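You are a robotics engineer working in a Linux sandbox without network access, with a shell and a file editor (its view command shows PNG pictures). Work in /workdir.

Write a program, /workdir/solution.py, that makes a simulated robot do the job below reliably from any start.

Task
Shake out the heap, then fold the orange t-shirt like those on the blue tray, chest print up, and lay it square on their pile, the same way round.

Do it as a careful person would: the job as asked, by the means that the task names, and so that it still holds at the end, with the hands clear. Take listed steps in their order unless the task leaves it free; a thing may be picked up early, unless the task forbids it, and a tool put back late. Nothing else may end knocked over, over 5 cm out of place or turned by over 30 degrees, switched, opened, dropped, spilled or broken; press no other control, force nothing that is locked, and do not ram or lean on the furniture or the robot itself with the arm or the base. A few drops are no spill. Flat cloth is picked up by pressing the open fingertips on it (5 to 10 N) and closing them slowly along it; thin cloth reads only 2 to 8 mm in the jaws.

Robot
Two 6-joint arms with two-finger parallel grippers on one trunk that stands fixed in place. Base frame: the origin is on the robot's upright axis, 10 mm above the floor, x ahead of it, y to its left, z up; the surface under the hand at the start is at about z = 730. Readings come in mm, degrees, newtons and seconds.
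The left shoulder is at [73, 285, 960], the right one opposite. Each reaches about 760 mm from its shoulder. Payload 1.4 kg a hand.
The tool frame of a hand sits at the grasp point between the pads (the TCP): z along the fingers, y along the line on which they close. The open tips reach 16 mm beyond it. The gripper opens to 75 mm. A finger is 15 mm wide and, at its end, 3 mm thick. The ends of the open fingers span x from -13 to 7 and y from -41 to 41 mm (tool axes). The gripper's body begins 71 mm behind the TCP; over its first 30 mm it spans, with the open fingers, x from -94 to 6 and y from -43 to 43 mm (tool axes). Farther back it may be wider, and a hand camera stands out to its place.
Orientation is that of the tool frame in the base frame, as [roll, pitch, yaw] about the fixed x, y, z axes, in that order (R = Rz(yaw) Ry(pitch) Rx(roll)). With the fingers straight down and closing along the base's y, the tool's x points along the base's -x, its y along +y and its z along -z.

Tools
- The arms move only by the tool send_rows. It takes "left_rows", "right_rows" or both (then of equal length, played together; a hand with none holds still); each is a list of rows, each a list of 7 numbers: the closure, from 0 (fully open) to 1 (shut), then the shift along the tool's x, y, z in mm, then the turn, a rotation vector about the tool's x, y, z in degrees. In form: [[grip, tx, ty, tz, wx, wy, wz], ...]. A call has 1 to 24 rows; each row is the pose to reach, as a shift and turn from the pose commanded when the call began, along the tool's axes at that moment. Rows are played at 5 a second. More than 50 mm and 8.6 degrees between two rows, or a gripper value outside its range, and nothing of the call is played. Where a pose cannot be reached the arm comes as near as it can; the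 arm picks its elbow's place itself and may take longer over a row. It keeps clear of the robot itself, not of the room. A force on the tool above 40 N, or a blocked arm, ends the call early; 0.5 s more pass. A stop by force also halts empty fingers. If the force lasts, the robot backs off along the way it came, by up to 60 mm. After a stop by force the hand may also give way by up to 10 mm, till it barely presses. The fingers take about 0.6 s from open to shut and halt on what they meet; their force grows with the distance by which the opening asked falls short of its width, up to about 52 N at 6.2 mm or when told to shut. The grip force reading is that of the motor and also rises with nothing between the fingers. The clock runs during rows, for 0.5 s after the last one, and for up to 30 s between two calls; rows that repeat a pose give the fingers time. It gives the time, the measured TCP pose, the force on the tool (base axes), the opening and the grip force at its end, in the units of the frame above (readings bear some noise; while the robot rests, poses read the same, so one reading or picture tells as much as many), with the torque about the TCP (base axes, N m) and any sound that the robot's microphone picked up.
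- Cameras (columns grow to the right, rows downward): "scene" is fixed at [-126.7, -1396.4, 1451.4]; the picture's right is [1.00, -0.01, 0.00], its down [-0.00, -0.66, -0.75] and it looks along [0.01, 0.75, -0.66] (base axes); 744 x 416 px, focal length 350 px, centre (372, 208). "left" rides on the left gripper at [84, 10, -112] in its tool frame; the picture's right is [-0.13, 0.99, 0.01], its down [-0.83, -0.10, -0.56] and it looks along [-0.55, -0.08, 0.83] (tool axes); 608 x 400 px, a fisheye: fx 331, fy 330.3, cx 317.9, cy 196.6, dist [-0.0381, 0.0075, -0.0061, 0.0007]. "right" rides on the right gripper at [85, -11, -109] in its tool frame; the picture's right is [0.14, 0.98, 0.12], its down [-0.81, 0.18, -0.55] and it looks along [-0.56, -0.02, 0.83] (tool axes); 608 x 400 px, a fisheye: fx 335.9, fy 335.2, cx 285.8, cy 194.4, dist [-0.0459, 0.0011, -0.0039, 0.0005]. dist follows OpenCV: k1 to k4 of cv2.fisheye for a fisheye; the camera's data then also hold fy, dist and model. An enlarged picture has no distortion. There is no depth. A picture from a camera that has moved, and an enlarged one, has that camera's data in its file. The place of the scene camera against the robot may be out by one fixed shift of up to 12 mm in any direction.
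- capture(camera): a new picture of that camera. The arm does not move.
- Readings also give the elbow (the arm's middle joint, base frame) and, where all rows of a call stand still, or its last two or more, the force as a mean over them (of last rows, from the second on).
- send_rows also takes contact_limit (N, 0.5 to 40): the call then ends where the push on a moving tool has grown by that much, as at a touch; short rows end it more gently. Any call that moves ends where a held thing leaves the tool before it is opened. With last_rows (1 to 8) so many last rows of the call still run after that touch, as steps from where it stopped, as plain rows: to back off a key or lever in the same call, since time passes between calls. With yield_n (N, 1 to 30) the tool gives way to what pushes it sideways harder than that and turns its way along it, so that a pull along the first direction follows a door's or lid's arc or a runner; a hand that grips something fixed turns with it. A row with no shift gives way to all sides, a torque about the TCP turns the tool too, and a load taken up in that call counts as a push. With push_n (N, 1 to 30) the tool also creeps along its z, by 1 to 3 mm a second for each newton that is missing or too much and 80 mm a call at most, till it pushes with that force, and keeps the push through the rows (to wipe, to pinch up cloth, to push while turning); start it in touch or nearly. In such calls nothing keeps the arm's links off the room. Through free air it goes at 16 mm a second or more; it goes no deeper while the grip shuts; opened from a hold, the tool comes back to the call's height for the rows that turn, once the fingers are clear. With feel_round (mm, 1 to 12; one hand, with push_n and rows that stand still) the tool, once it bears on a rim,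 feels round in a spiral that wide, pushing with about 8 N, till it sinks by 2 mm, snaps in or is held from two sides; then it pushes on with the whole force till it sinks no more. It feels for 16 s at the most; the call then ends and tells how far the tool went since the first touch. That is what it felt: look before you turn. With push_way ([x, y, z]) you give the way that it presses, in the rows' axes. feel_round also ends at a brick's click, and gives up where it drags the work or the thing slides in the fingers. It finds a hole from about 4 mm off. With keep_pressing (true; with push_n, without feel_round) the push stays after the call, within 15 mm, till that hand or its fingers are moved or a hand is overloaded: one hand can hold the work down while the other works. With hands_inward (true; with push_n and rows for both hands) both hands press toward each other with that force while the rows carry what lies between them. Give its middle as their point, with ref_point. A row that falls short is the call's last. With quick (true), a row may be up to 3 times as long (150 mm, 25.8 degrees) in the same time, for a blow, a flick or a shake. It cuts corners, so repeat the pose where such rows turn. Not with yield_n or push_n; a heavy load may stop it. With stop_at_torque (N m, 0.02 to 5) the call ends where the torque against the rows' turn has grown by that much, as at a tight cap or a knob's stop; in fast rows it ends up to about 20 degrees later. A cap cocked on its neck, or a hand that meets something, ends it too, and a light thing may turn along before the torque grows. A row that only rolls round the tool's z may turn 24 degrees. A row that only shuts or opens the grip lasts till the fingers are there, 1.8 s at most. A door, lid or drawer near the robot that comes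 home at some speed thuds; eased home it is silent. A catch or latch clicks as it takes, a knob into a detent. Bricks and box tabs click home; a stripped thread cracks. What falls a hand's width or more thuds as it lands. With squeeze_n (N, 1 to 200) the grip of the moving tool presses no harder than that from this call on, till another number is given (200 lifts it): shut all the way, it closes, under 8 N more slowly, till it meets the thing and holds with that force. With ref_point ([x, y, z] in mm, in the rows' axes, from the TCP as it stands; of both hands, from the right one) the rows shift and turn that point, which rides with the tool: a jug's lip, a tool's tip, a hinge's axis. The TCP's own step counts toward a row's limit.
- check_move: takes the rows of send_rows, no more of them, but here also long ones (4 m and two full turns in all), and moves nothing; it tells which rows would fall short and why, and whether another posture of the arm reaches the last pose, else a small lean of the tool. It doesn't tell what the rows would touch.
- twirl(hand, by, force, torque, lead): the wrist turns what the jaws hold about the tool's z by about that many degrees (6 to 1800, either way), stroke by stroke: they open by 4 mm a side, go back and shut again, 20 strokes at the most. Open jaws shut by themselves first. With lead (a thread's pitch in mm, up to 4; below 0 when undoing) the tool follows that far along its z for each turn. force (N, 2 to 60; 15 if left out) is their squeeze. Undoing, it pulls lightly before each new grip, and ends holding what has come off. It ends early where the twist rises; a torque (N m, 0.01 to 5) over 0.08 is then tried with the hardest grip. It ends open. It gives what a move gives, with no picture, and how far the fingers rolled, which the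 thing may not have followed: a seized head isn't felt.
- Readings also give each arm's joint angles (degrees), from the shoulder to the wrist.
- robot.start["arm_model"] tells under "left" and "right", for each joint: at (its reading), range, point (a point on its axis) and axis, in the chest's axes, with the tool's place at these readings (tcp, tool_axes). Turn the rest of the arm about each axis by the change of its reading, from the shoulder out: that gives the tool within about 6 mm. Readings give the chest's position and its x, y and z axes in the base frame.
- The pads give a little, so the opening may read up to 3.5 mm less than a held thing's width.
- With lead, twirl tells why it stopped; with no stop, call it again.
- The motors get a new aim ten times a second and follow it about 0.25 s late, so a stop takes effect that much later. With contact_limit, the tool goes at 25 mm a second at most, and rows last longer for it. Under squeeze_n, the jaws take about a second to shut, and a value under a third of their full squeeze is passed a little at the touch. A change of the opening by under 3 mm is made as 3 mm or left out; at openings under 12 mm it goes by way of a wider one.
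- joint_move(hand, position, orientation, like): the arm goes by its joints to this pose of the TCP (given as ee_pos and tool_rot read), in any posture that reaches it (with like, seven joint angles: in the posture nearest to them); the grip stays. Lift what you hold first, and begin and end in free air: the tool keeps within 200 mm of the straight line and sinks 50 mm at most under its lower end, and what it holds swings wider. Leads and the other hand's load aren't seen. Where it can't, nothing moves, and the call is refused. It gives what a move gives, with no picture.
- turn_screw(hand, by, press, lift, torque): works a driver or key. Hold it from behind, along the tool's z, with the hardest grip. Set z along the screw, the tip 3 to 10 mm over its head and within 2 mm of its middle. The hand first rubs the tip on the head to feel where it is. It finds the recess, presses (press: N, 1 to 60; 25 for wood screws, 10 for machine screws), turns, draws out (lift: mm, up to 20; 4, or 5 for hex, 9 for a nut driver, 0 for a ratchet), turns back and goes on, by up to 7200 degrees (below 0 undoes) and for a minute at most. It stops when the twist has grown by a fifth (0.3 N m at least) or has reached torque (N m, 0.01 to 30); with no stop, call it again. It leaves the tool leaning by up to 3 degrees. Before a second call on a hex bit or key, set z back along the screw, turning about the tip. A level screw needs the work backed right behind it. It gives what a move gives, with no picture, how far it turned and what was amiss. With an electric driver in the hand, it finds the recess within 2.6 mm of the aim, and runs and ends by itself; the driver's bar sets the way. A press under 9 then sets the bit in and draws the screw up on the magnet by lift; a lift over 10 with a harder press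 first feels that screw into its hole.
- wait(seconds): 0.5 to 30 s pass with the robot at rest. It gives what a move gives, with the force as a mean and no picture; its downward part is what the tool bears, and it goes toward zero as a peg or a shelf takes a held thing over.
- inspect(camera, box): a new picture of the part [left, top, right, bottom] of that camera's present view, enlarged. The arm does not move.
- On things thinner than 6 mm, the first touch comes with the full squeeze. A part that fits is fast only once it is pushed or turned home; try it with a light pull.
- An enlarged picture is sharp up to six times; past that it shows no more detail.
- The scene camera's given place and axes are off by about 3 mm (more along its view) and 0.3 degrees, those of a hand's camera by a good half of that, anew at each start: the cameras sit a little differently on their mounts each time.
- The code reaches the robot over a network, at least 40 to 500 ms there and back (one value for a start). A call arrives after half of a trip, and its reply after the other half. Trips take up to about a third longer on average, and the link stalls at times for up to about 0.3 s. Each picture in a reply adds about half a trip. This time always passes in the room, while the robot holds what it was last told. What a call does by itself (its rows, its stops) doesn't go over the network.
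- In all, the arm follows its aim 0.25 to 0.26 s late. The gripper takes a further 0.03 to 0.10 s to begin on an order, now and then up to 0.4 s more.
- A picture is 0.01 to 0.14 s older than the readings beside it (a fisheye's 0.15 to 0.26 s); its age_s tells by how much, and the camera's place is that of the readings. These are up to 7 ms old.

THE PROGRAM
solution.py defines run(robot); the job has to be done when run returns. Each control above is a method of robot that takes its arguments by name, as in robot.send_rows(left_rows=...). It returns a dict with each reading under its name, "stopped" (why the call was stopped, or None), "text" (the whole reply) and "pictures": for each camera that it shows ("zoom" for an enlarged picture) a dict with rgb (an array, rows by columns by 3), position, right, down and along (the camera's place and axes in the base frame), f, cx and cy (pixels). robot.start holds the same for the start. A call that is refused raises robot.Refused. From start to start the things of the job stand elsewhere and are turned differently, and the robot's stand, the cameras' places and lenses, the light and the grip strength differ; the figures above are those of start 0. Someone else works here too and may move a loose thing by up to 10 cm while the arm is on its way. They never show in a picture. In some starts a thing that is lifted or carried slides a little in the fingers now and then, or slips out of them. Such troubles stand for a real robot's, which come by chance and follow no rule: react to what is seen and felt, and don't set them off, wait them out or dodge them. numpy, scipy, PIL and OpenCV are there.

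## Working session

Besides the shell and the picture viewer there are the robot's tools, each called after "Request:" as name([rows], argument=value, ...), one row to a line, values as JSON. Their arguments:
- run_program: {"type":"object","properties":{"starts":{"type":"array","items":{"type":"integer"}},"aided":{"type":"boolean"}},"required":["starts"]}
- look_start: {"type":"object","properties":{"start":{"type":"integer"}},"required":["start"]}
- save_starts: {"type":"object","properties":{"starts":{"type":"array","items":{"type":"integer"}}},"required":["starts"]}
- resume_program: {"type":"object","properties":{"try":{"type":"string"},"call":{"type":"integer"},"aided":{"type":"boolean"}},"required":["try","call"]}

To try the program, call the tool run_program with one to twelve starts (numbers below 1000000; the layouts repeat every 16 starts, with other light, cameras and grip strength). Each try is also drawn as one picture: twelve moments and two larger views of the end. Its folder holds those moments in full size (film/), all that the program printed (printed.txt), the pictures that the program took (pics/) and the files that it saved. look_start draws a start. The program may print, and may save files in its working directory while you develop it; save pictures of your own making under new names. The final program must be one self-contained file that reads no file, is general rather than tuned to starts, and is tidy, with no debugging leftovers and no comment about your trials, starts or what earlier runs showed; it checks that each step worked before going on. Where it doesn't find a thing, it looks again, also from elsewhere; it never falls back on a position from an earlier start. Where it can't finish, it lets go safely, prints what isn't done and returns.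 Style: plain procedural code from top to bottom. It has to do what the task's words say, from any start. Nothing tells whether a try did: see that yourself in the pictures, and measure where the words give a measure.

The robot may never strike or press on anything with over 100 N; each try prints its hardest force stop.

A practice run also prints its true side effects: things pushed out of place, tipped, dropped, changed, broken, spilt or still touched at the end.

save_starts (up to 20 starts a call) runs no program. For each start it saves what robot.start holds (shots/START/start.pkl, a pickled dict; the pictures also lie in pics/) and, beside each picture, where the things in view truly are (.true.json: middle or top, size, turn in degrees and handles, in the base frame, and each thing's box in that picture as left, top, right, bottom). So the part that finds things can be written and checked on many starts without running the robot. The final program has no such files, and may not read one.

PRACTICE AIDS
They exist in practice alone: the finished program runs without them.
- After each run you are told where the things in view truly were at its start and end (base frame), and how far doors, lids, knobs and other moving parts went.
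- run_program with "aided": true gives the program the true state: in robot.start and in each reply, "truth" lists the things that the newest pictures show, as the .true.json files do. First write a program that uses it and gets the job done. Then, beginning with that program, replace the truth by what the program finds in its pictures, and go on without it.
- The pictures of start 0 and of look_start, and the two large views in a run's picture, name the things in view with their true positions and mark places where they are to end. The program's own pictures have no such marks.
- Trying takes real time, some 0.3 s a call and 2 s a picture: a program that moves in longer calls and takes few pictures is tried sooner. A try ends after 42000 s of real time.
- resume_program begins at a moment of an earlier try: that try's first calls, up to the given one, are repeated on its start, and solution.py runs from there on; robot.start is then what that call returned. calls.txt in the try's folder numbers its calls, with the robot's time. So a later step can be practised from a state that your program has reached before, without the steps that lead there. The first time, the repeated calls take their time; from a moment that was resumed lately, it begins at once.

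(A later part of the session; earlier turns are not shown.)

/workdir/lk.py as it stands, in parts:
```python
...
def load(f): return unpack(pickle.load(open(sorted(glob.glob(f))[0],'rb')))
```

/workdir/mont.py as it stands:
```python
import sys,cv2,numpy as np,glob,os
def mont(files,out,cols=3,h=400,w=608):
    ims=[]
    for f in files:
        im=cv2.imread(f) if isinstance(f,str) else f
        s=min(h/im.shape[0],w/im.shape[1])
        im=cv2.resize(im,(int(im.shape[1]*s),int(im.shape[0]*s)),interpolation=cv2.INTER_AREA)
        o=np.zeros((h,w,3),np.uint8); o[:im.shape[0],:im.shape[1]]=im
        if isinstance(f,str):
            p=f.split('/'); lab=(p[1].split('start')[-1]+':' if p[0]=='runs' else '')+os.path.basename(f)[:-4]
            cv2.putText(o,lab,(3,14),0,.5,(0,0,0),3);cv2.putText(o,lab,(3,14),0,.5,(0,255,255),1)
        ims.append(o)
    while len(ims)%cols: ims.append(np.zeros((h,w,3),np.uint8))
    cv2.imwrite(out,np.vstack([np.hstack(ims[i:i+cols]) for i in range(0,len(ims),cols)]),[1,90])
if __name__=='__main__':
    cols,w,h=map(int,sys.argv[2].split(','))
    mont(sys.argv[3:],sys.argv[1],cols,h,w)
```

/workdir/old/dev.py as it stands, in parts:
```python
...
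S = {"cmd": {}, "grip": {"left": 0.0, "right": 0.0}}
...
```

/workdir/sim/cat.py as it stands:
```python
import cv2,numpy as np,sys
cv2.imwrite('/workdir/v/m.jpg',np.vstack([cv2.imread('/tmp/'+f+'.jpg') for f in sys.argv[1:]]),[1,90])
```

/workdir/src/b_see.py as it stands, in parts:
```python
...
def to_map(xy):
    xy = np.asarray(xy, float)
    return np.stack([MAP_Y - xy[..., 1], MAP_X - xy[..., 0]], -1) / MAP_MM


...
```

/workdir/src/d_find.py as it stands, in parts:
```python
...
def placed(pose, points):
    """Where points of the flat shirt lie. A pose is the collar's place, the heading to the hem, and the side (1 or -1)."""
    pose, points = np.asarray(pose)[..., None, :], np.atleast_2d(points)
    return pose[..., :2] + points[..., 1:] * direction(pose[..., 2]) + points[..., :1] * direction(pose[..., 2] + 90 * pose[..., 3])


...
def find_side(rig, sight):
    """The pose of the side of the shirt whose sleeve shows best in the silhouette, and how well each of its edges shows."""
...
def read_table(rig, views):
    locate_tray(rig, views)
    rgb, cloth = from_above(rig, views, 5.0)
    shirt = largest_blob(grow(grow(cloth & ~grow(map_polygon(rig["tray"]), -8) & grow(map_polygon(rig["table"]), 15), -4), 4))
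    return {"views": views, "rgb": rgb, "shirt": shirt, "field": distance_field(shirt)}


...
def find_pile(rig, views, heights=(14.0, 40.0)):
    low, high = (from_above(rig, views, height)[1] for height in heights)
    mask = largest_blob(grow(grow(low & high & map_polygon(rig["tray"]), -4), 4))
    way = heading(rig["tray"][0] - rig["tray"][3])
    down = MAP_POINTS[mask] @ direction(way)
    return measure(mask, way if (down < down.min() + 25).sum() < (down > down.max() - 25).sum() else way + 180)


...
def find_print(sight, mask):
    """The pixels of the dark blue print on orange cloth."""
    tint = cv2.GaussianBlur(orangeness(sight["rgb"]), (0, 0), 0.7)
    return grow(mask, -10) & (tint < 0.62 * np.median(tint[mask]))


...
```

```bash
cd /workdir && cat src/d_find.py src/e_unfold.py
```

```text
# ---------------------------------------------------------------- recognising the shirt

# Half of the flat shirt's outline in mm, across from its middle and down from the collar's tips.
HALF_OUTLINE = np.array([[0, 14], [68, 0], [84, 24], [186, 72], [350, 193], [263, 302], [213, 288], [205, 420], [200, 665], [0, 665]], float)
NECK, COLLAR, SHOULDER_SEAM, SLEEVE, CUFF, UNDERARM, CHEST_SIDE, WAIST_SIDE, HEM = range(9)
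EDGE_WEIGHTS = np.array([0.7, 1, 1, 1, 1.6, 3, 1.3, 0.5, 0.3])


def outline_samples(corners):
    """Points every 10 mm along an outline, their outward normals, and the edges that they lie on."""
    steps = np.diff(corners, axis=0)
    counts = np.maximum(length(steps) // 10, 1).astype(int)
    edges = np.repeat(np.arange(len(steps)), counts)
    shares = np.concatenate([(np.arange(count) + 0.5) / count for count in counts])
    return corners[edges] + shares[:, None] * steps[edges], unit(steps[edges, ::-1] * [1, -1]), edges


SAMPLES, NORMALS, EDGES = outline_samples(HALF_OUTLINE)


def lookup(image, xy):
    pixels = np.clip(np.round(to_map(xy)).astype(int), 0, np.array(MAP_SHAPE[::-1]) - 1)
    return image[pixels[..., 1], pixels[..., 0]]


def distance_field(mask):
    """For each place its distance outside the mask in mm, and the direction away from the mask."""
    outside, inside = (cv2.distanceTransform(m.astype(np.uint8), cv2.DIST_L2, 0) for m in (~mask, mask))
    distance = cv2.GaussianBlur(outside - inside + mask - 0.5, (0, 0), 1.5) * MAP_MM
    return np.dstack([distance, unit(-np.dstack(np.gradient(distance)))])


def placed(pose, points):
    """Where points of the flat shirt lie. A pose is the collar's place, the heading to the hem, and the side (1 or -1)."""
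    pose, points = np.asarray(pose)[..., None, :], np.atleast_2d(points)
    return pose[..., :2] + points[..., 1:] * direction(pose[..., 2]) + points[..., :1] * direction(pose[..., 2] + 90 * pose[..., 3])


def unplaced(pose, xy):
    return (xy - pose[:2]) @ direction(pose[2] + np.array([90 * pose[3], 0])).T


def matches(field, poses, points, normals, tolerance):
    """How well each point of an outline lies on the silhouette (0 to 1), where it is, and the field there."""
    xy = placed(poses, points)
    there = lookup(field, xy)
    agreement = ((placed(poses, points + normals) - xy) * there[..., 1:]).sum(-1)
    return np.exp(-0.5 * (there[..., 0] / tolerance) ** 2) * np.clip((agreement - 0.55) / 0.3, 0, 1), xy, there


def refine(field, poses, points, normals, weights, tolerances, inertia=0.3):
    """Shifts and turns the poses till the outline lies on the silhouette."""
    poses = np.array(poses, float)
    for tolerance in tolerances:
        match, xy, there = matches(field, poses, points, normals, tolerance)
        pivot = np.average(xy, -2, weights)
        arms = (xy - pivot[..., None, :]) / 150
        J = np.stack([there[..., 1], there[..., 2], arms[..., 0] * there[..., 2] - arms[..., 1] * there[..., 1]], -2)
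        weighted = J * (match * weights)[..., None, :]
        step = -np.linalg.solve(weighted @ np.swapaxes(J, -1, -2) + inertia * np.eye(3), weighted @ there[..., :1])[..., 0]
        angle, lever = np.degrees(step[..., 2] / 150), poses[..., :2] - pivot
        poses[..., :2] = pivot + step[..., :2] + length(lever)[..., None] * direction(heading(lever) + angle)
        poses[..., 2] += angle
    return poses


def find_side(rig, sight):
    """The pose of the side of the shirt whose sleeve shows best in the silhouette, and how well each of its edges shows."""
    field = sight["field"].copy()
    top = grow(map_polygon(rig["table"]), -6)
    field[~top, 1:] = 0
    rim = from_map(max(cv2.findContours(sight["shirt"].astype(np.uint8), cv2.RETR_EXTERNAL, cv2.CHAIN_APPROX_NONE)[0], key=len)[::6, 0])
    turns = np.array([[0, 0, angle, side] for angle in range(0, 360, 8) for side in (1, -1)], float)
    poses = np.vstack([(turns + np.pad(rim[:, None] - placed(turns, HALF_OUTLINE[anchor])[:, 0], [(0, 0), (0, 0), (0, 2)])).reshape(-1, 4)
                       for anchor in (CUFF, CHEST_SIDE)])
    poses = poses[placed(poses, HALF_OUTLINE[CUFF])[:, 0, 0] < np.minimum(rim[:, 0].max() - 150, placed(poses, [0, 250])[:, 0, 0])]
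    weights = EDGE_WEIGHTS[EDGES]
    poses = poses[np.argsort(-matches(field, poses, SAMPLES[::2], NORMALS[::2], 14)[0] @ weights[::2])[:300]]
    poses = refine(field, poses, SAMPLES, NORMALS, weights, (20, 15, 12, 10, 8, 8))
    match, xy, there = matches(field, poses, SAMPLES, NORMALS, 9)
    match = np.where(lookup(top, xy), match, 0.7 * (there[..., 0] < lookup(distance_field(top), xy)[..., 0] + 10))
    best = np.argmax((match - 0.5 * (there[..., 0] > 25) * (match < 0.5) * (EDGES < WAIST_SIDE)) @ weights)
    return poses[best], ndimage.mean(match[best], EDGES, range(len(EDGE_WEIGHTS)))


def locate_tray(rig, views):
    """Brings the tray's corners up to date."""
    rgb = from_above(rig, views, rig["room"][12])[0]
    blueness = np.log(cv2.blur(rgb, (2, 2)) + 6.0) @ [-0.6, -0.4, 1.0]
    region = grow(map_polygon(rig["tray"]), 150) & map_polygon(rig["table"]) & rgb.any(-1) & (orangeness(rgb) < 0.1)
    blue = region & (blueness > np.percentile(blueness[region], [45, 96]).mean()) & grow(orangeness(rgb) > 0.2, 90)
    blue = ndimage.binary_opening(blue, iterations=2)
    hull = cv2.convexHull(MAP_POINTS[blue & largest_blob(grow(blue, 40))].astype(np.float32))[:, 0]
    middle, sides, angle = cv2.minAreaRect(hull)
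    corners = np.array([[-1, -1], [1, -1], [1, 1], [-1, 1], [-1, -1]]) * rig["room"][10:12] / 2
    points, normals, _ = outline_samples(corners)
    pose = [*middle, wrap(angle + (0 if sides[0] > sides[1] else 90), 180), 1]
    pose = refine(distance_field(map_polygon(hull)), pose, points, normals, np.ones(len(points)), (20, 10, 6, 4, 4))
    rig["tray"] = placed(pose, corners[:4])


def read_table(rig, views):
    locate_tray(rig, views)
    rgb, cloth = from_above(rig, views, 5.0)
    shirt = largest_blob(grow(grow(cloth & ~grow(map_polygon(rig["tray"]), -8) & grow(map_polygon(rig["table"]), 15), -4), 4))
    return {"views": views, "rgb": rgb, "shirt": shirt, "field": distance_field(shirt)}


def measure(mask, way):
    """The pose of a folded shirt whose collar points against the heading way, its length, and its two sides every 10 mm."""
    points = MAP_POINTS[mask]
    pose = np.r_[points.mean(0), way, 1]
    for _ in range(4):
        across, down = unplaced(pose, points).T
        top, bottom = np.percentile(down, [0.1, 99.5])
        stations = np.arange(top + 65, max(bottom - 25, top + 120), 10)
        slices = np.digitize(down, stations)
        sides = np.array([extreme(across, slices, range(1, len(stations))) for extreme in (ndimage.minimum, ndimage.maximum)])
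        slope, middle = np.polyfit(stations[1:] - 5 - top, sides.mean(0), 1)
        pose = np.r_[placed(pose, [middle, top])[0], pose[2] + np.degrees(slope), 1]
    return {"pose": pose, "length": bottom - top, "sides": sides, "width": np.median(sides[1] - sides[0])}


def find_pile(rig, views, heights=(14.0, 40.0)):
    low, high = (from_above(rig, views, height)[1] for height in heights)
    mask = largest_blob(grow(grow(low & high & map_polygon(rig["tray"]), -4), 4))
    way = heading(rig["tray"][0] - rig["tray"][3])
    down = MAP_POINTS[mask] @ direction(way)
    return measure(mask, way if (down < down.min() + 25).sum() < (down > down.max() - 25).sum() else way + 180)


def spot_on_shirt(sight, pose, point):
    """Where a point of the flat shirt lies, going by the outline round it."""
    weights = np.exp(-(length(SAMPLES - point) / 130) ** 2)
    return placed(refine(sight["field"], pose, SAMPLES, NORMALS, weights, (14, 10, 8), inertia=1.0), point)[0]


def hem_corner(rig, sight, pose):
    mask = sight["shirt"] & (unplaced(pose, MAP_POINTS)[..., 0] > -120) & grow(map_polygon(rig["table"]), -4)
    return tip_spot(mask, direction(pose[2] + 35 * pose[3]), 26)[0]


def find_print(sight, mask):
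    """The pixels of the dark blue print on orange cloth."""
    tint = cv2.GaussianBlur(orangeness(sight["rgb"]), (0, 0), 0.7)
    return grow(mask, -10) & (tint < 0.62 * np.median(tint[mask]))


def tip_spot(mask, way, inset=28.0):
    """A spot just inside the mask's farthest point in a direction, and the heading in which that tip points."""
    points = MAP_POINTS[mask]
    tip = points[np.argmax(points @ way)]
    out = unit(tip - points[length(points - tip) < 80].mean(0))
    return tip - inset * out, heading(out)


def lobe_spot(rig, mask):
    """The like for the most pointed part of the mask within the right hand's reach."""
    points = MAP_POINTS[mask]
    bulk = ndimage.gaussian_filter(mask * 1.0, 20)[mask] + np.maximum(length(points - FOOT["right"][:2]) - 600, 0) / 50
    tip = points[np.argmin(bulk + ~lookup(grow(map_polygon(rig["table"]), -20), points))]
    out = unit(tip - points[length(points - tip) < 80].mean(0))
    return tip - 25 * out


# ---------------------------------------------------------------- shaking out

def left_end(rig):
    """How far to the left the shirt may lie."""
    return min(table_coordinates(rig, rig["tray"])[:, 1].min() - 25, 120)


def shake_with_one_hand(rig, spot):
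    """Lifts the shirt clear of the table by one spot, shakes it and lays it down lengthwise."""
    spot = at_height(spot, rig["table_z"] + 3)[None]
    top = 1570 - rig["table_z"]
    first, last = np.array([[55.0, -560]]), np.array([[390, left_end(rig) - 20]])
    high, low, touching, down = (on_table(rig, *(first + share * (last - first)).T, height)
                                 for share, height in ((0, top), (0, top - 125), (0.2, 590), (1, 25)))
    path = route(spot, (spot + up(60), 70), (at_height(0.6 * spot + 0.4 * high, spot[:, 2] + 330), 120), (low - up(150), 110), (high, 70),
                 (low, 130), (high, 130), (low, 130), (touching, 60), (down, 100))
    ridges = heading(path - FOOT["right"]) - np.interp(path[..., 2], [1000, 1500], [0, 80])
    plan = plan_carry(rig, ["right"], path, ridges, grip_firmness=0.06)
    pinch(rig, plan)
    follow(rig, plan, slice(5, -4))
    let_go(rig, plan)


def abreast(rig, depth, height, span, shift=0.0):
    """Places for the left and the right hand, side by side over the free part of the table."""
    return on_table(rig, depth, left_end(rig) - max(335, span / 2 + 15) + shift + np.array([span, -span]) / 2, height)


def swing(start, goal, shares):
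    """Rows for two hands that turn the line between them rather than shorten it."""
    shares = np.asarray(shares)[:, None]
    a, b = start[0] - start[1], goal[0] - goal[1]
    spans = length(a[:2]) + shares * (length(b[:2]) - length(a[:2]))
    lines = np.c_[direction(heading(a) + shares[:, 0] * wrap(heading(b) - heading(a))) * spans, a[2] + shares * (b[2] - a[2])]
    middles = start.mean(0) + shares * (goal.mean(0) - start.mean(0))
    return np.stack([middles + lines / 2, middles - lines / 2], 1)


def lift_and_stretch(rig, spots, ridges, raised=0.0, expected=600.0):
    """Lifts the shirt by two spots and parts the hands till it is taut; returns the plan and the hands' distance."""
    spots = at_height(spots, rig["table_z"] + 3)
    span = min(length(spots[0] - spots[1]), 720)
    path = swing(spots, abreast(rig, 90, 0, span), [0, 0, 0.1, 0.25, 0.45, 0.65, 0.85, 1])
    path = path + np.array([0, 0.1, 0.27, 0.45, 0.63, 0.8, 0.92, 1])[:, None, None] * at_height(np.zeros((2, 2)), 580 + raised)
    lines = np.unwrap(heading(path[:, 0] - path[:, 1]), period=360)[:, None]
    plan = plan_carry(rig, HANDS, path, lines + wrap(ridges - lines[0], 180) * np.linspace(1, 0, len(path))[:, None], grip_firmness=0.1)
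    pinch(rig, plan)
    follow(rig, plan, slice(5, -4))
    while span < 900:
        span = max(span + 80, min(expected + 40, span + 140))
        plan = plan_carry(rig, HANDS, np.array([abreast(rig, 90, 580 + raised, span - less) for less in (80, 40, 0)]), lines[-1], held=plan["angles"][-5])
        follow(rig, plan, [5, 6])
        reached = length((fingertips(rig, "left") - fingertips(rig, "right"))[:2])
        if span - reached > 30:
            break
    return plan, reached - 12


def shake_and_lay(rig, plan, span, raised=0.0, shift=0.0):
    """Shakes the hanging shirt and lays it down, moving away from the robot. A raised hand then folds its corner back."""
    depth = LAY_DEPTH
    while length(abreast(rig, depth, 0, span, shift) - FEET).max() > LAY_REACH:
        depth -= 5
    near = 215 - abreast(rig, 0, 0, span)[:, 0].min()
    way = [(90, 580), (70, 500), (50, 620), (near + 30, 500), (near + 12, 620), (near + 4, 610), (near, 600), (near, 590)]
    way += [(near + share * (depth - near), height) for share, height in
            ((0.08, 565), (0.2, 510), (0.33, 435), (0.47, 350), (0.62, 260), (0.77, 170), (0.89, 95), (0.97, 48), (1, 28))]
    path = [abreast(rig, x, height + raised, span, shift) for x, height in way]
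    if np.any(raised):
        path += [abreast(rig, depth - back * raised, 28 + rise * raised, span, shift) for back, rise in ((0.6, 0.7), (1.3, 0.3), (FOLD_BACK, -0.1))]
    else:
        excess = np.maximum(length((path[-1] - FEET)[:, :2]) - 605, 0)
        path.append(abreast(rig, depth - excess, 25, span, shift))
    plan = plan_carry(rig, HANDS, np.array(path), rig["table_yaw"] + 90, held=plan["angles"][-5])
    follow(rig, plan, slice(4, -4))
    let_go(rig, plan)


def shake_by_ends(rig, sight):
    """Shakes the shirt out by the two ends that it lies with."""
    way = direction(rig["table_yaw"] + 63)
    spots, ridges = zip(*(tip_spot(sight["shirt"] & grow(map_polygon(rig["table"]), -5), sign * way) for sign in (1, -1)))
    shake_and_lay(rig, *lift_and_stretch(rig, np.array(spots), np.array(ridges)))


def shake_by_side(rig, shoulder, corner):
    """Shakes the shirt out by a shoulder and the hem corner below it, and lays it on its other face with that side folded in."""
    order = 1 if shoulder[1] > corner[1] else -1
    spots, raised = np.array([shoulder, corner])[::order], np.array([0, 45.0])[::order]
    shake_and_lay(rig, *lift_and_stretch(rig, spots, heading(corner - shoulder), raised, 570), raised, -25 * order)


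LAY_DEPTH, LAY_REACH, FOLD_BACK = 480, 765, 1.6
```

```bash
cd /workdir && cat src/f_fold.py src/g_main.py src/dev.py
```

```text
# ---------------------------------------------------------------- folding

SHOULDER_GRIP = np.array([142.0, 72.0])
SLEEVE_GRIP = np.array([322.0, 196.0])
SIDE_FOLD = (136.0, 126.0)


def carry(rig, path, ridges, leans=0.0, **how):
    """Pinches the cloth with both hands at the path's first row and lets go at its last."""
    plan = plan_carry(rig, HANDS, path, ridges, leans)
    pinch(rig, plan, **how)
    follow(rig, plan, slice(5, -4))
    let_go(rig, plan)


def fold_near_side(rig, sight, pose):
    """Turns the near sleeve and hem corner over onto the shirt's back."""
    candidates = np.array([spot_on_shirt(sight, pose, SLEEVE_GRIP - shift * np.array([0.8, 0.6])) for shift in range(0, 90, 8)])
    sleeve = candidates[np.argmax(np.minimum(table_coordinates(rig, candidates)[:, 0], 26))]
    grips = unplaced(pose, np.array([sleeve, hem_corner(rig, sight, pose)]))
    lines = np.interp(grips[:, 1], [60, 665], SIDE_FOLD)
    radii = grips[:, 0] - lines
    path = [at_height(placed(pose, grips), rig["table_z"] + 3)]
    for out, rise in ((0.93, 0.2), (0.75, 0.5), (0.45, 0.8), (0.1, 0.97), (-0.2, 0.92), (-0.5, 0.72), (-0.75, 0.45), (-0.92, 0.2), (-1, 0.03)):
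        xy = placed(pose, np.c_[lines + out * radii, grips[:, 1] + [0, 5]])
        path.append(at_height(xy, rig["table_z"] + 22 + rise * (radii - 10)))
    order = 1 if path[0][0, 1] > path[0][1, 1] else -1
    leans = np.linspace(0, 45, len(path))[:, None, None] * direction(pose[2] + 90 * pose[3])
    carry(rig, np.array(path)[:, ::order], pose[2], leans, opening=44)


def pull_nearer(rig, strip):
    """Draws the lengthwise folded shirt by its near side to the table's edge."""
    pose = strip["pose"]
    near = int(direction(pose[2] + 90)[0] < 0)
    across = strip["sides"][near, [2, -3]] + 22 * (1 - 2 * near)
    spots = at_height(placed(pose, np.c_[across, [90, strip["length"] - 50]]), rig["table_z"] + 4)
    spots = spots[np.argsort(-spots[:, 1])]
    along = table_coordinates(rig, spots.mean(0))[1] + np.array([0.5, -0.5]) * (length(spots[0] - spots[1]) + 4)
    path = route(spots, (spots + up(12), 20), (on_table(rig, 28, along, 14), 55))
    carry(rig, path, pose[2], opening=44)


def fold_in_half(rig, strip):
    """Draws the left end up till the right end is within both hands' reach, and lays it on that."""
    pose, total = strip["pose"], strip["length"]
    by_collar = direction(pose[2])[1] < 0
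    inset = 62 if by_collar else 24
    across = strip["sides"][:, 0 if by_collar else -1] + [24, -24]
    spots = at_height(placed(pose, np.c_[across, [inset if by_collar else total - inset] * 2]), rig["table_z"] + 4)
    spots = spots[np.argsort(spots[:, 0])]
    ahead = at_height(direction(pose[2]) * (-1 if by_collar else 1), 0)
    goal = -total / 2
    while length((spots[1 if by_collar else 0] + goal * ahead - FOOT["left"])[:2]) > 630:
        goal += 5
    free, tail = total - inset, goal - 45
    lying = free + FRICTION * 280 - np.sqrt((FRICTION * 280) ** 2 + 280 ** 2 + 2 * FRICTION * 280 * free)
    top = tail + lying + FRICTION * lying * np.arccosh(1 + 280 / (FRICTION * lying))
    radius = (free - 45) / 2
    way = list(route((0, 0), (np.array([0, 25]), 30), (np.array([0.3 * top, 150]), 65), (np.array([top, 280]), 50))) + [(top, 280)]
    way += [((top + goal + radius) / 2, 280)]
    way += [(goal + radius * (1 - out), 28 + rise * (radius - 28)) for out, rise in ((0, 0.98), (0.2, 0.88), (0.45, 0.7), (0.68, 0.48), (0.86, 0.26), (0.97, 0.08), (1, 0))]
    path = np.array([spots + shift * ahead + up(height) for shift, height in way])
    leans = np.linspace(-20, 40, len(path))[:, None, None] * ahead[:2]
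    carry(rig, path, pose[2] + 90, leans, opening=48)


FRICTION = 0.5


def collar_grips(packet, width):
    return placed(packet["pose"], [[25 - width / 2, 62], [width / 2 - 25, 62]])


def tray_way(rig, pile):
    """Rows (x, y, heading) for a point of the tray's right rim that bring the pile's right side within the right hand's reach."""
    middle, yaw = rig["tray"].mean(0), heading(rig["tray"][3] - rig["tray"][0])
    pose = np.r_[middle, yaw, 1]
    grip = np.array([3 - rig["room"][10] / 2, 90])
    while length(placed(pose, grip)[0] - FOOT["left"][:2]) > 560:
        grip[1] -= 10
    corners = unplaced(pose, placed(pile["pose"], [[across, down] for across in (-108, 108) for down in (60, pile["length"])]))
    corners, rows = corners[corners[:, 0] < 0], []
    for _ in range(30):
        rows.append(np.r_[placed(pose, grip)[0], pose[2]])
        if length(placed(pose, corners) - FOOT["right"][:2]).max() < 735:
            break
        lever, pull = rows[-1][:2] - pose[:2], 6 * unit(FOOT["right"][:2] - rows[-1][:2])
        pose += [*pull, np.degrees((lever[0] * pull[1] - lever[1] * pull[0]) / 140 ** 2), 0]
    return np.array(rows)


def slide_tray(rig, rows):
    """Takes the tray's rim with the left hand and slides it along the rows."""
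    path = at_height(rows[:, None], rig["table_z"] + 6)
    plan = plan_carry(rig, ["left"], path, rows[:, 2:], grip_firmness=2.0, firmness=2.0)
    plan["angles"][:, :, 1:] = plan["angles"][np.argmax(np.abs(plan["angles"][4:-4, 0, 1])) + 4, :, 1:] * [1, 0]
    pinch(rig, plan, opening=26, force=2, rows=1)
    follow(rig, plan, slice(5, -4))
    let_go(rig, plan, 22)


def lay_on_pile(rig, packet, pile, face_up):
    """Hangs the folded shirt by its shoulders and lays it on the pile, fold first."""
    spots = at_height(collar_grips(packet, packet["sides"][1, 0] - packet["sides"][0, 0]), rig["table_z"] + 5)[::1 if face_up else -1]
    goals = at_height(collar_grips(pile, length(spots[0] - spots[1]) + 50), rig["table_z"] + 42)
    back, ahead = (at_height(direction(thing["pose"][2]), 0) for thing in (packet, pile))
    hang = packet["length"] - 62
    path = [spots + share * hang * back + up(rise * hang) for share, rise in ((0, 0), (0.02, 0.12), (0.15, 0.38), (0.35, 0.65), (0.55, 0.9), (0.7, 1.15))]
    above = goals + (hang + 15) * ahead
    path += list(swing(path[-1], above + up(hang + 50), (1 - np.cos(np.linspace(0, np.pi, 11)[1:])) / 2))
    path += [above + up(hang + 50)] * 2
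    path += [goals + share * (hang + 15) * ahead + up(30 + rise * (hang - 30))
             for share, rise in ((1, 1.08), (0.97, 0.93), (0.85, 0.78), (0.68, 0.62), (0.5, 0.46), (0.32, 0.3), (0.16, 0.16), (0.05, 0.06), (0, 0))]
    path = np.array(path)
    lines = np.unwrap(heading(path[:, 0] - path[:, 1]), period=360)[:, None]
    carry(rig, path, lines, opening=52, force=9)


# ---------------------------------------------------------------- the job

def shake_out(rig):
    """Shakes the shirt out till it lies on its front with its far side folded in; returns the sight and its pose."""
    last = None
    for _ in range(9):
        sight = look_at_table(rig)
        way = direction(rig["table_yaw"] + 63)
        pose, shows = find_side(rig, sight) if last in ("ends", "side") else (None, np.zeros(9))
        note("STATE", last, pose, shows * 100, np.ptp(MAP_POINTS[sight["shirt"]] @ way), find_print(sight, sight["shirt"]).sum())
        if last == "side" and shows[[NECK, SHOULDER_SEAM, CHEST_SIDE, WAIST_SIDE]].mean() > 0.5 and find_print(sight, sight["shirt"]).sum() < 100:
            return sight, pose
        try:
            if np.average(shows[EDGES], weights=EDGE_WEIGHTS[EDGES]) > 0.45:
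                last = "side"
                shake_by_side(rig, spot_on_shirt(sight, pose, SHOULDER_GRIP), hem_corner(rig, sight, pose))
            elif last == "one" and np.ptp(MAP_POINTS[sight["shirt"]] @ way) > 560:
                last = "ends"
                shake_by_ends(rig, sight)
            else:
                spot = tip_spot(sight["shirt"] & grow(map_polygon(rig["table"]), -5), -way)[0] if last == "one" else lobe_spot(rig, sight["shirt"])
                last = "one"
                shake_with_one_hand(rig, spot)
        except Trouble as trouble:
            note("TROUBLE", trouble)
            last = None
            put_down(rig)
    raise Trouble("the shirt did not come to lie flat")


def put_down(rig):
    """Lowers what the hands hold onto the free part of the table, and lets go."""
    holding = [hand for hand in HANDS if rig["aim"][hand][6] > 0.9 and rig["reply"][hand + "_grip_width"] > 0.8]
    if holding and max(fingertips(rig, hand)[2] for hand in holding) > rig["table_z"] + 120:
        for height in (330, 110):
            spots = dict(zip(HANDS, on_table(rig, 190, np.array([-20, -340]), height)))
            go(rig, {hand: np.r_[motor_joints(rig, hand, spots[hand], attitude(0, 20)), hand in holding] for hand in HANDS})
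    go(rig, {hand: np.r_[rig["aim"][hand][:6], 0.4] for hand in HANDS}, rest=2)
    go(rig, {hand: rig["aim"][hand] - [0, 15 * (fingertips(rig, hand)[2] < rig["table_z"] + 200), 0, 0, 0, 0, 0] for hand in HANDS})


def run(robot):
    rig = new_rig(robot)
    n = which_start(robot)
    globals().update(VARIANTS.get(n, {}))
    survey(rig)
    keep("rig", rig)
    job(rig)


def job(rig):
    packet = None
    try:
        sight, pose = shake_out(rig)
        fold_near_side(rig, sight, pose)
        pull_nearer(rig, measure(look_at_table(rig)["shirt"], pose[2]))
        strip = measure(look_at_table(rig)["shirt"], pose[2])
        fold_in_half(rig, strip)
        sight = look_at_table(rig)
        packet = measure(sight["shirt"], 90)
    except Exception:
        note(traceback.format_exc())
        put_down(rig)
        sight = look_at_table(rig)
    try:
        rows = tray_way(rig, find_pile(rig, sight["views"]))
        note("TRAY", rows[0], rows[-1], rig["tray"].mean(0), heading(rig["tray"][3] - rig["tray"][0]))
        if len(rows) > 1:
            slide_tray(rig, rows)
            sight = look_at_table(rig)
            note("TRAY", rig["tray"].mean(0), heading(rig["tray"][3] - rig["tray"][0]))
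        if packet:
            lay_on_pile(rig, measure(sight["shirt"], 90), find_pile(rig, sight["views"]), direction(pose[2])[1] < 0)
            look_at_table(rig)
        if len(rows) > 1:
            slide_tray(rig, rows[::-1])
            look_at_table(rig)
            note("TRAY", rig["tray"].mean(0), heading(rig["tray"][3] - rig["tray"][0]))
    except Exception:
        note(traceback.format_exc())


VARIANTS = {1: dict(FOLD_BACK=2.6), 3: dict(FOLD_BACK=2.6, SIDE_FOLD=(136, 105)), 4: dict(FOLD_BACK=2.1, SIDE_FOLD=(136, 115)), 9: dict(FOLD_BACK=2.1, SIDE_FOLD=(136, 115))}


import pickle, time, os, traceback
np.set_printoptions(precision=1, suppress=True, linewidth=200)
LOG = []


def note(*a):
    with open("log.txt", "a") as f:
        print(*a, file=f)


def pack(o):
    if isinstance(o, dict):
        return {k: 0 if k == "field" else (("png", cv2.imencode(".png", v.astype(np.uint8))[1], v.dtype) if k in ("rgb", "free", "shirt", "cloth") else pack(v)) for k, v in o.items() if k not in ("robot", "log", "bare")}
    if isinstance(o, list):
        return [pack(v) for v in o]
    return o


def keep(tag, o):
    pickle.dump(pack(o), open(f"k{len(LOG):02d}_{tag}.pkl", "wb"))
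    LOG.append(tag)


class Spy:
    def __init__(s, robot):
        s.r, s.start, s.Refused, s.truth, s.t0, s.clock = robot, robot.start, robot.Refused, {}, time.time(), robot.start.get("clock", 0)

    def __getattr__(s, name):
        def call(**kw):
            t = time.time()
            r = getattr(s.r, name)(**kw)
            seen = set()
            for thing in r.get("truth") or []:
                n = thing["name"] + ("2" if thing["name"] in seen else "")
                seen.add(n)
                s.truth[n] = thing
            if name in ("send_rows", "wait"):
                n = max([len(kw.get(h + "_rows", [])) for h in HANDS])
                note(f"[{r['clock']:.1f} +{r['clock'] - s.clock:.1f} w{time.time() - t:.0f}/{time.time() - s.t0:.0f}] {name} n{n} {'Q' if kw.get('quick') else ''}", r["stopped"] or "",
                     *[f"{h[0]}: {np.array(r[h + '_ee_pos'])} F{np.array(r[h + '_ft_force'])} g{r[h + '_grip_width']}/{r[h + '_grasp_force']}" for h in HANDS if h + "_rows" in kw])
                extra = [l for l in r["text"].splitlines() if not l.startswith(("left", "right", "clock", "chest", "truth"))]
                if extra:
                    note("    TEXT", " | ".join(extra)[:600])
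                s.clock = r["clock"]
            return r
        return call


def new_rig(robot):
    rig = {"robot": Spy(robot), "reply": robot.start}
    rig["aim"] = {hand: np.r_[read_joints(rig, hand), 1 - robot.start[hand + "_grip_width"] / 75] for hand in HANDS}
    SCENE.append(robot.start["pictures"].get("scene"))
    return rig


def which_start(robot):
    for n in range(16):
        if np.allclose(pickle.load(open(f"/workdir/shots/{n}/start.pkl", "rb"))["left_ee_pos"], robot.start["left_ee_pos"], atol=0.6):
            return n


def look_at_table(rig):
    views, zooms = [], []
    for k, q in enumerate(OVERVIEW):
        travel(rig, {"left": np.r_[q * MIRROR, 1], "right": np.r_[q, 1]}, rest=1)
        views += [take_view(rig, hand) for hand in HANDS]
        zooms += [take_view(rig, hand, [150, 0, 450, 300]) for hand in HANDS]
    side = scene_zoom(rig, (480, -130, 760), 520)
    sight = read_table(rig, views)
    keep("look", dict(sight, field=0, zooms=zooms, side=side, tray=rig["tray"], truth=dict(rig["robot"].truth)))
    note("LOOK", len(LOG) - 1)
    return sight


def scene_zoom(rig, at, radius):
    cam = SCENE[0]
    (u, v), r = project(cam, np.array(at, float)), radius * cam["f"] / length(np.array(at) - cam["position"])
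    h, w = cam["rgb"].shape[:2]
    try:
        return rig["robot"].inspect(camera="scene", box=[int(max(u - r, 0)), int(max(v - r * 0.7, 0)), int(min(u + r, w)), int(min(v + r * 0.7, h))])["pictures"]["zoom"]
    except Exception as e:
        note("zoom", e)


def snap(rig, tag, cams=()):
    tips = np.array([fingertips(rig, h) for h in HANDS])
    pics = [scene_zoom(rig, tips.mean(0) - [0, 0, (tips[:, 2].mean() - rig["table_z"]) / 2], 450)] + [rig["robot"].capture(camera=c)["pictures"][c] for c in cams]
    keep("snap_" + tag, dict(pics=pics, truth=dict(rig["robot"].truth), tips=tips))
    note("SNAP", len(LOG) - 1, tag, tips.ravel())


SCENE = []
plain_plan_carry, plain_let_go, plain_follow = plan_carry, let_go, follow


def plan_carry(*a, **k):
    p = plain_plan_carry(*a, **k)
    if len(p["path"]) > 11:
        note("PLAN", traceback.extract_stack()[-3].name, len(p["path"]), round(p["cost"]), p["room"].min().round(), p["room"].argmin(), p["path"][4].ravel(), p["angles"][4].ravel(), p["path"][-5].ravel(), p["angles"][-5].ravel())
    return p


def let_go(rig, plan, *a):
    if len(plan["hands"]) == 2 or plan["hands"][0] == "left":
        snap(rig, "down", plan["hands"])
    plain_let_go(rig, plan, *a)


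def follow(rig, plan, rows, *a, **k):
    stop = {"lay_on_pile": 21, "fold_in_half": len(plan["path"]) - 12}.get(traceback.extract_stack()[-3].name)
    if stop and rows == slice(5, -4):
        plain_follow(rig, plan, slice(5, stop))
        snap(rig, "up", HANDS)
        rows = slice(stop, -4)
    plain_follow(rig, plan, rows, *a, **k)
```

```bash
cd /workdir && ls sim runs; cat sim/two.sh; cat sim/m1.py; cat sim/u2.py; wc -l sim/*.py
```

```text
runs:
003_start0
004_start1
004_start10
004_start11
004_start12
004_start2
004_start3
004_start4
004_start5
004_start6
004_start7
004_start8
004_start9
005_start0
005_start1
006_start0
006_start1
006_start2
006_start4
006_start6
006_start7
007_start4

sim:
bot.py
cat.py
cloth.py
data
f1.py
f2.py
g1.py
g2.py
heaps
jit.py
m1.py
t1.py
t2.py
t3.py
tj.py
two.sh
u1.py
u2.py
#!/bin/bash
# two.sh script "seeds a" "seeds b"
cd /workdir/sim; export OMP_NUM_THREADS=1; rm -f /tmp/a.jpg /tmp/b.jpg
env $EA python3 $1 /tmp/a.jpg $2 > /tmp/a.log 2>&1 &
env $EB python3 $1 /tmp/b.jpg $3 > /tmp/b.log 2>&1; wait; cat /tmp/a.log /tmp/b.log; python3 cat.py a b
import time,sys
from bot import *
from mont import mont
import traceback
S=program('a_arm','b_see','c_hand','d_find','e_unfold','f_fold','g_main')
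np.set_printoptions(precision=0,suppress=True,linewidth=200)
for k,v in os.environ.items():
    if k.startswith('S_'):setattr(S,k[2:],eval(v))
S.note=lambda *a:print(*[str(x)[-200:] for x in a],flush=True);S.traceback=traceback
pc=S.plan_carry
def spy(*a,**k):
    p=pc(*a,**k);name=traceback.extract_stack()[-3].name
    if p['room'].min()<3 or name in('fold_in_half','lay_on_pile','job'):print('plan',name,len(p['path']),round(p['cost']),p['room'].min().round(),p['room'].argmin(),p['angles'][4].ravel(),p['angles'][-5].ravel(),np.abs(np.diff(p['angles'],axis=0)).max().round())
    return p
S.plan_carry=spy
lt=S.look_at_table
def look(rig):
    s=lt(rig);c=b.points().mean(0);ims.append(b.close(c,f'{seed} {C.crossings()} {b.active:.0f}',1.9 if np.ptp(b.points(),axis=0).max()>480 else 1.2));C.PAR[6]=9
    np.save(f'data/s{C.NV}_{seed}_{len(ims)-n0}.npy',C.P[:,:3]);return s
S.look_at_table=look
st=S.slide_tray
def slide(rig,rows):
    st(rig,rows);a=rows[-1,2]-rows[0,2];T=S.turn(2,a)[:2,:2];room=b.base['room']
    room[7:9]=rows[-1,:2]+T@(room[7:9]-rows[0,:2]);room[9]+=a;b.pile[:2]=rows[-1,:2]+T@(b.pile[:2]-rows[0,:2]);b.pile_yaw+=a;b.world()
S.slide_tray=slide
ims=[]
for seed in map(int,sys.argv[2:]):
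    n0=len(ims);b=Bot(seed);b.heap();rig=b.rig(S)
    S.job(rig)
    while len(ims)%9:ims.append(ims[0]*0)
    mont(ims,sys.argv[1],9,178,200)
import time,sys
from bot import *
from mont import mont
S=program('a_arm','b_see','c_hand','d_find','e_unfold')
np.set_printoptions(precision=0,suppress=True,linewidth=200)
ims=[];os.makedirs('data',exist_ok=True)
for seed in map(int,sys.argv[2:]):
  try:
    b=Bot(seed);b.heap();rig=b.rig(S);out=[]
    def look(show=1):
        s=S.overview(rig)
        if show:ims.append(s['rgb'][130:470,270:690,::-1].copy())
        out.append((C.crossings(),[v[:,:2].mean(0) for v in b.last_uv.values()]));b.last_uv={};C.PAR[6]=9;return s
    s=look(0);S.shake_with_one_hand(rig,S.lobe_spot(rig,s['shirt']))
    s=look();S.shake_with_one_hand(rig,S.tip_spot(s['shirt'],S.direction(rig['table_yaw']-117))[0])
    s=look();S.shake_by_ends(rig,s)
    s=look();pose,shows=S.find_side(rig,s);print(seed,str(out[1:]).replace('array',''),shows*100,flush=True)
    np.save(f'data/ends{seed}.npy',C.P[:,:3])
    cv2.polylines(ims[-1],[(S.to_map(S.placed(pose,S.HALF_OUTLINE))-[270,130]).astype(np.int32)],False,(0,255,0))
  except Exception as e:
    print(seed,repr(e)[:100])
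    while len(ims)%3:ims.append(np.zeros((9,9,3),np.uint8))
mont(ims,sys.argv[1],6,204,252)
  312 sim/bot.py
    2 sim/cat.py
  462 sim/cloth.py
   34 sim/f1.py
   38 sim/f2.py
   40 sim/g1.py
    9 sim/g2.py
  370 sim/jit.py
   31 sim/m1.py
   19 sim/t1.py
   17 sim/t2.py
   14 sim/t3.py
   18 sim/tj.py
   20 sim/u1.py
   23 sim/u2.py
 1409 total
```

View /workdir/start0/pics/000_scene.png

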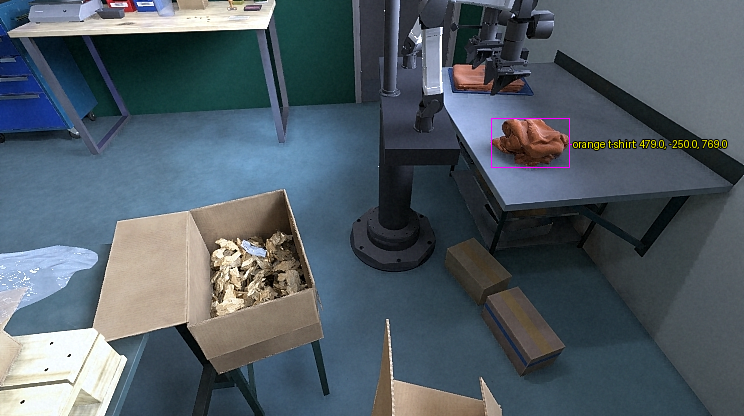

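```bash
cd /workdir && export OMP_NUM_THREADS=1 && ./build.sh src/a_arm.py src/b_see.py src/c_hand.py src/d_find.py src/e_unfold.py src/f_fold.py src/dev.py src/g_main.py; cat > t7.py <<'E'
from lk import *
import solution as S,time
from mont import mont
np.set_printoptions(precision=1,suppress=True,linewidth=200)
ims=[]
for n in (0,1,2,4,6,7):
    rig=load(f'runs/006_start{n}/k00_rig.pkl')
    fs=[f for f in sorted(glob.glob(f'runs/006_start{n}/k*.pkl')) if 'snap' not in f and 'rig' not in f]
    for f in fs[-2:]:
        k=load(f);t=time.time();t0=rig['tray'].copy()
        s=S.read_table(rig,k['views']);p=S.find_pile(rig,k['views']);pose,shows=S.find_side(rig,s)
        pr=S.find_print(s,s['shirt'])
        print(f[9:],np.abs(rig['tray']-t0).max().round(),rig['room'][7:10],rig['tray'].mean(0),p['pose'],round(p['length']),round(p['width']),(shows*100).round(),pr.sum(),round(time.time()-t,1))
        im=s['rgb'][...,::-1].copy();im[pr]=(255,255,0)
        cv2.polylines(im,[S.to_map(S.placed(pose,S.HALF_OUTLINE)).astype(np.int32)],False,(0,255,0))
        cv2.polylines(im,[S.to_map(rig['tray']).astype(np.int32),S.to_map(S.placed(p['pose'],[[-p['width']/2,0],[p['width']/2,0],[p['width']/2,p['length']],[-p['width']/2,p['length']]])).astype(np.int32)],True,(0,255,255))
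        ims.append(im[130:480,40:700])
mont(ims,'v/m.jpg',3,280,528)
E
python3 t7.py
```

```text
start0/k05_s2.pkl 5.0 [496.6 422.8  -5.5] [495.3 418.8] [655.8 406.  174.8   1. ] 336 270 [47. 70. 70. 70. 70. 70. 88. 66.  8.] 5 1.4
start0/k08_d3.pkl 1.0 [496.6 422.8  -5.5] [494.5 419.3] [654.3 406.6 174.9   1. ] 335 270 [70. 70. 54. 89. 99. 84. 96. 60. 54.] 429 1.2
start1/k05_s2.pkl 5.0 [512.2 345.9  14.7] [511.7 343. ] [ 666.7  384.4 -165.6    1. ] 339 271 [ 0.  0. 66. 60. 66. 81.  0.  0.  0.] 0 1.2
start1/k08_d3.pkl 2.0 [512.2 345.9  14.7] [511.7 344.2] [ 666.2  385.8 -165.5    1. ] 339 271 [53. 56. 99. 82. 69. 77. 84.  2. 19.] 754 1.3
start2/k01_heap.pkl 3.0 [454.1 370.5 -11.6] [453.3 367.9] [614.4 339.5 168.9   1. ] 336 271 [ 0.  0. 29. 65. 44. 28. 33. 70.  0.] 310 1.3
start4/k07_p2.pkl 5.0 [519.8 350.3   7.6] [519.4 346.9] [ 676.4  372.2 -171.6    1. ] 339 273 [ 0.  0. 63. 15. 65. 86.  0.  0.  0.] 225 1.2
start4/k09_p3.pkl 3.0 [519.8 350.3   7.6] [519.  348.4] [ 660.1  361.  -172.7    1. ] 320 256 [ 0.  0. 36.  4. 51. 75. 64. 31. 29.] 838 1.3
start6/k01_heap.pkl 3.0 [501.  411.1  -9.6] [500.1 408. ] [659.  383.6 170.7   1. ] 335 270 [ 0.  0. 14. 47. 75. 96. 41.  0.  0.] 50 1.2
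start6/k03_s1.pkl 1.0 [501.  411.1  -9.6] [500.8 407.2] [659.3 383.2 170.8   1. ] 335 270 [70. 70. 70. 88. 59. 87.  0.  0.  0.] 74 1.2
start7/k01_pile.pkl 3.0 [564.6 293.8  -8.7] [564.  291.6] [719.8 270.8 171.4   1. ] 335 271 [ 0.  0. 43. 79. 70. 96.  0.  0.  0.] 3 1.1
```

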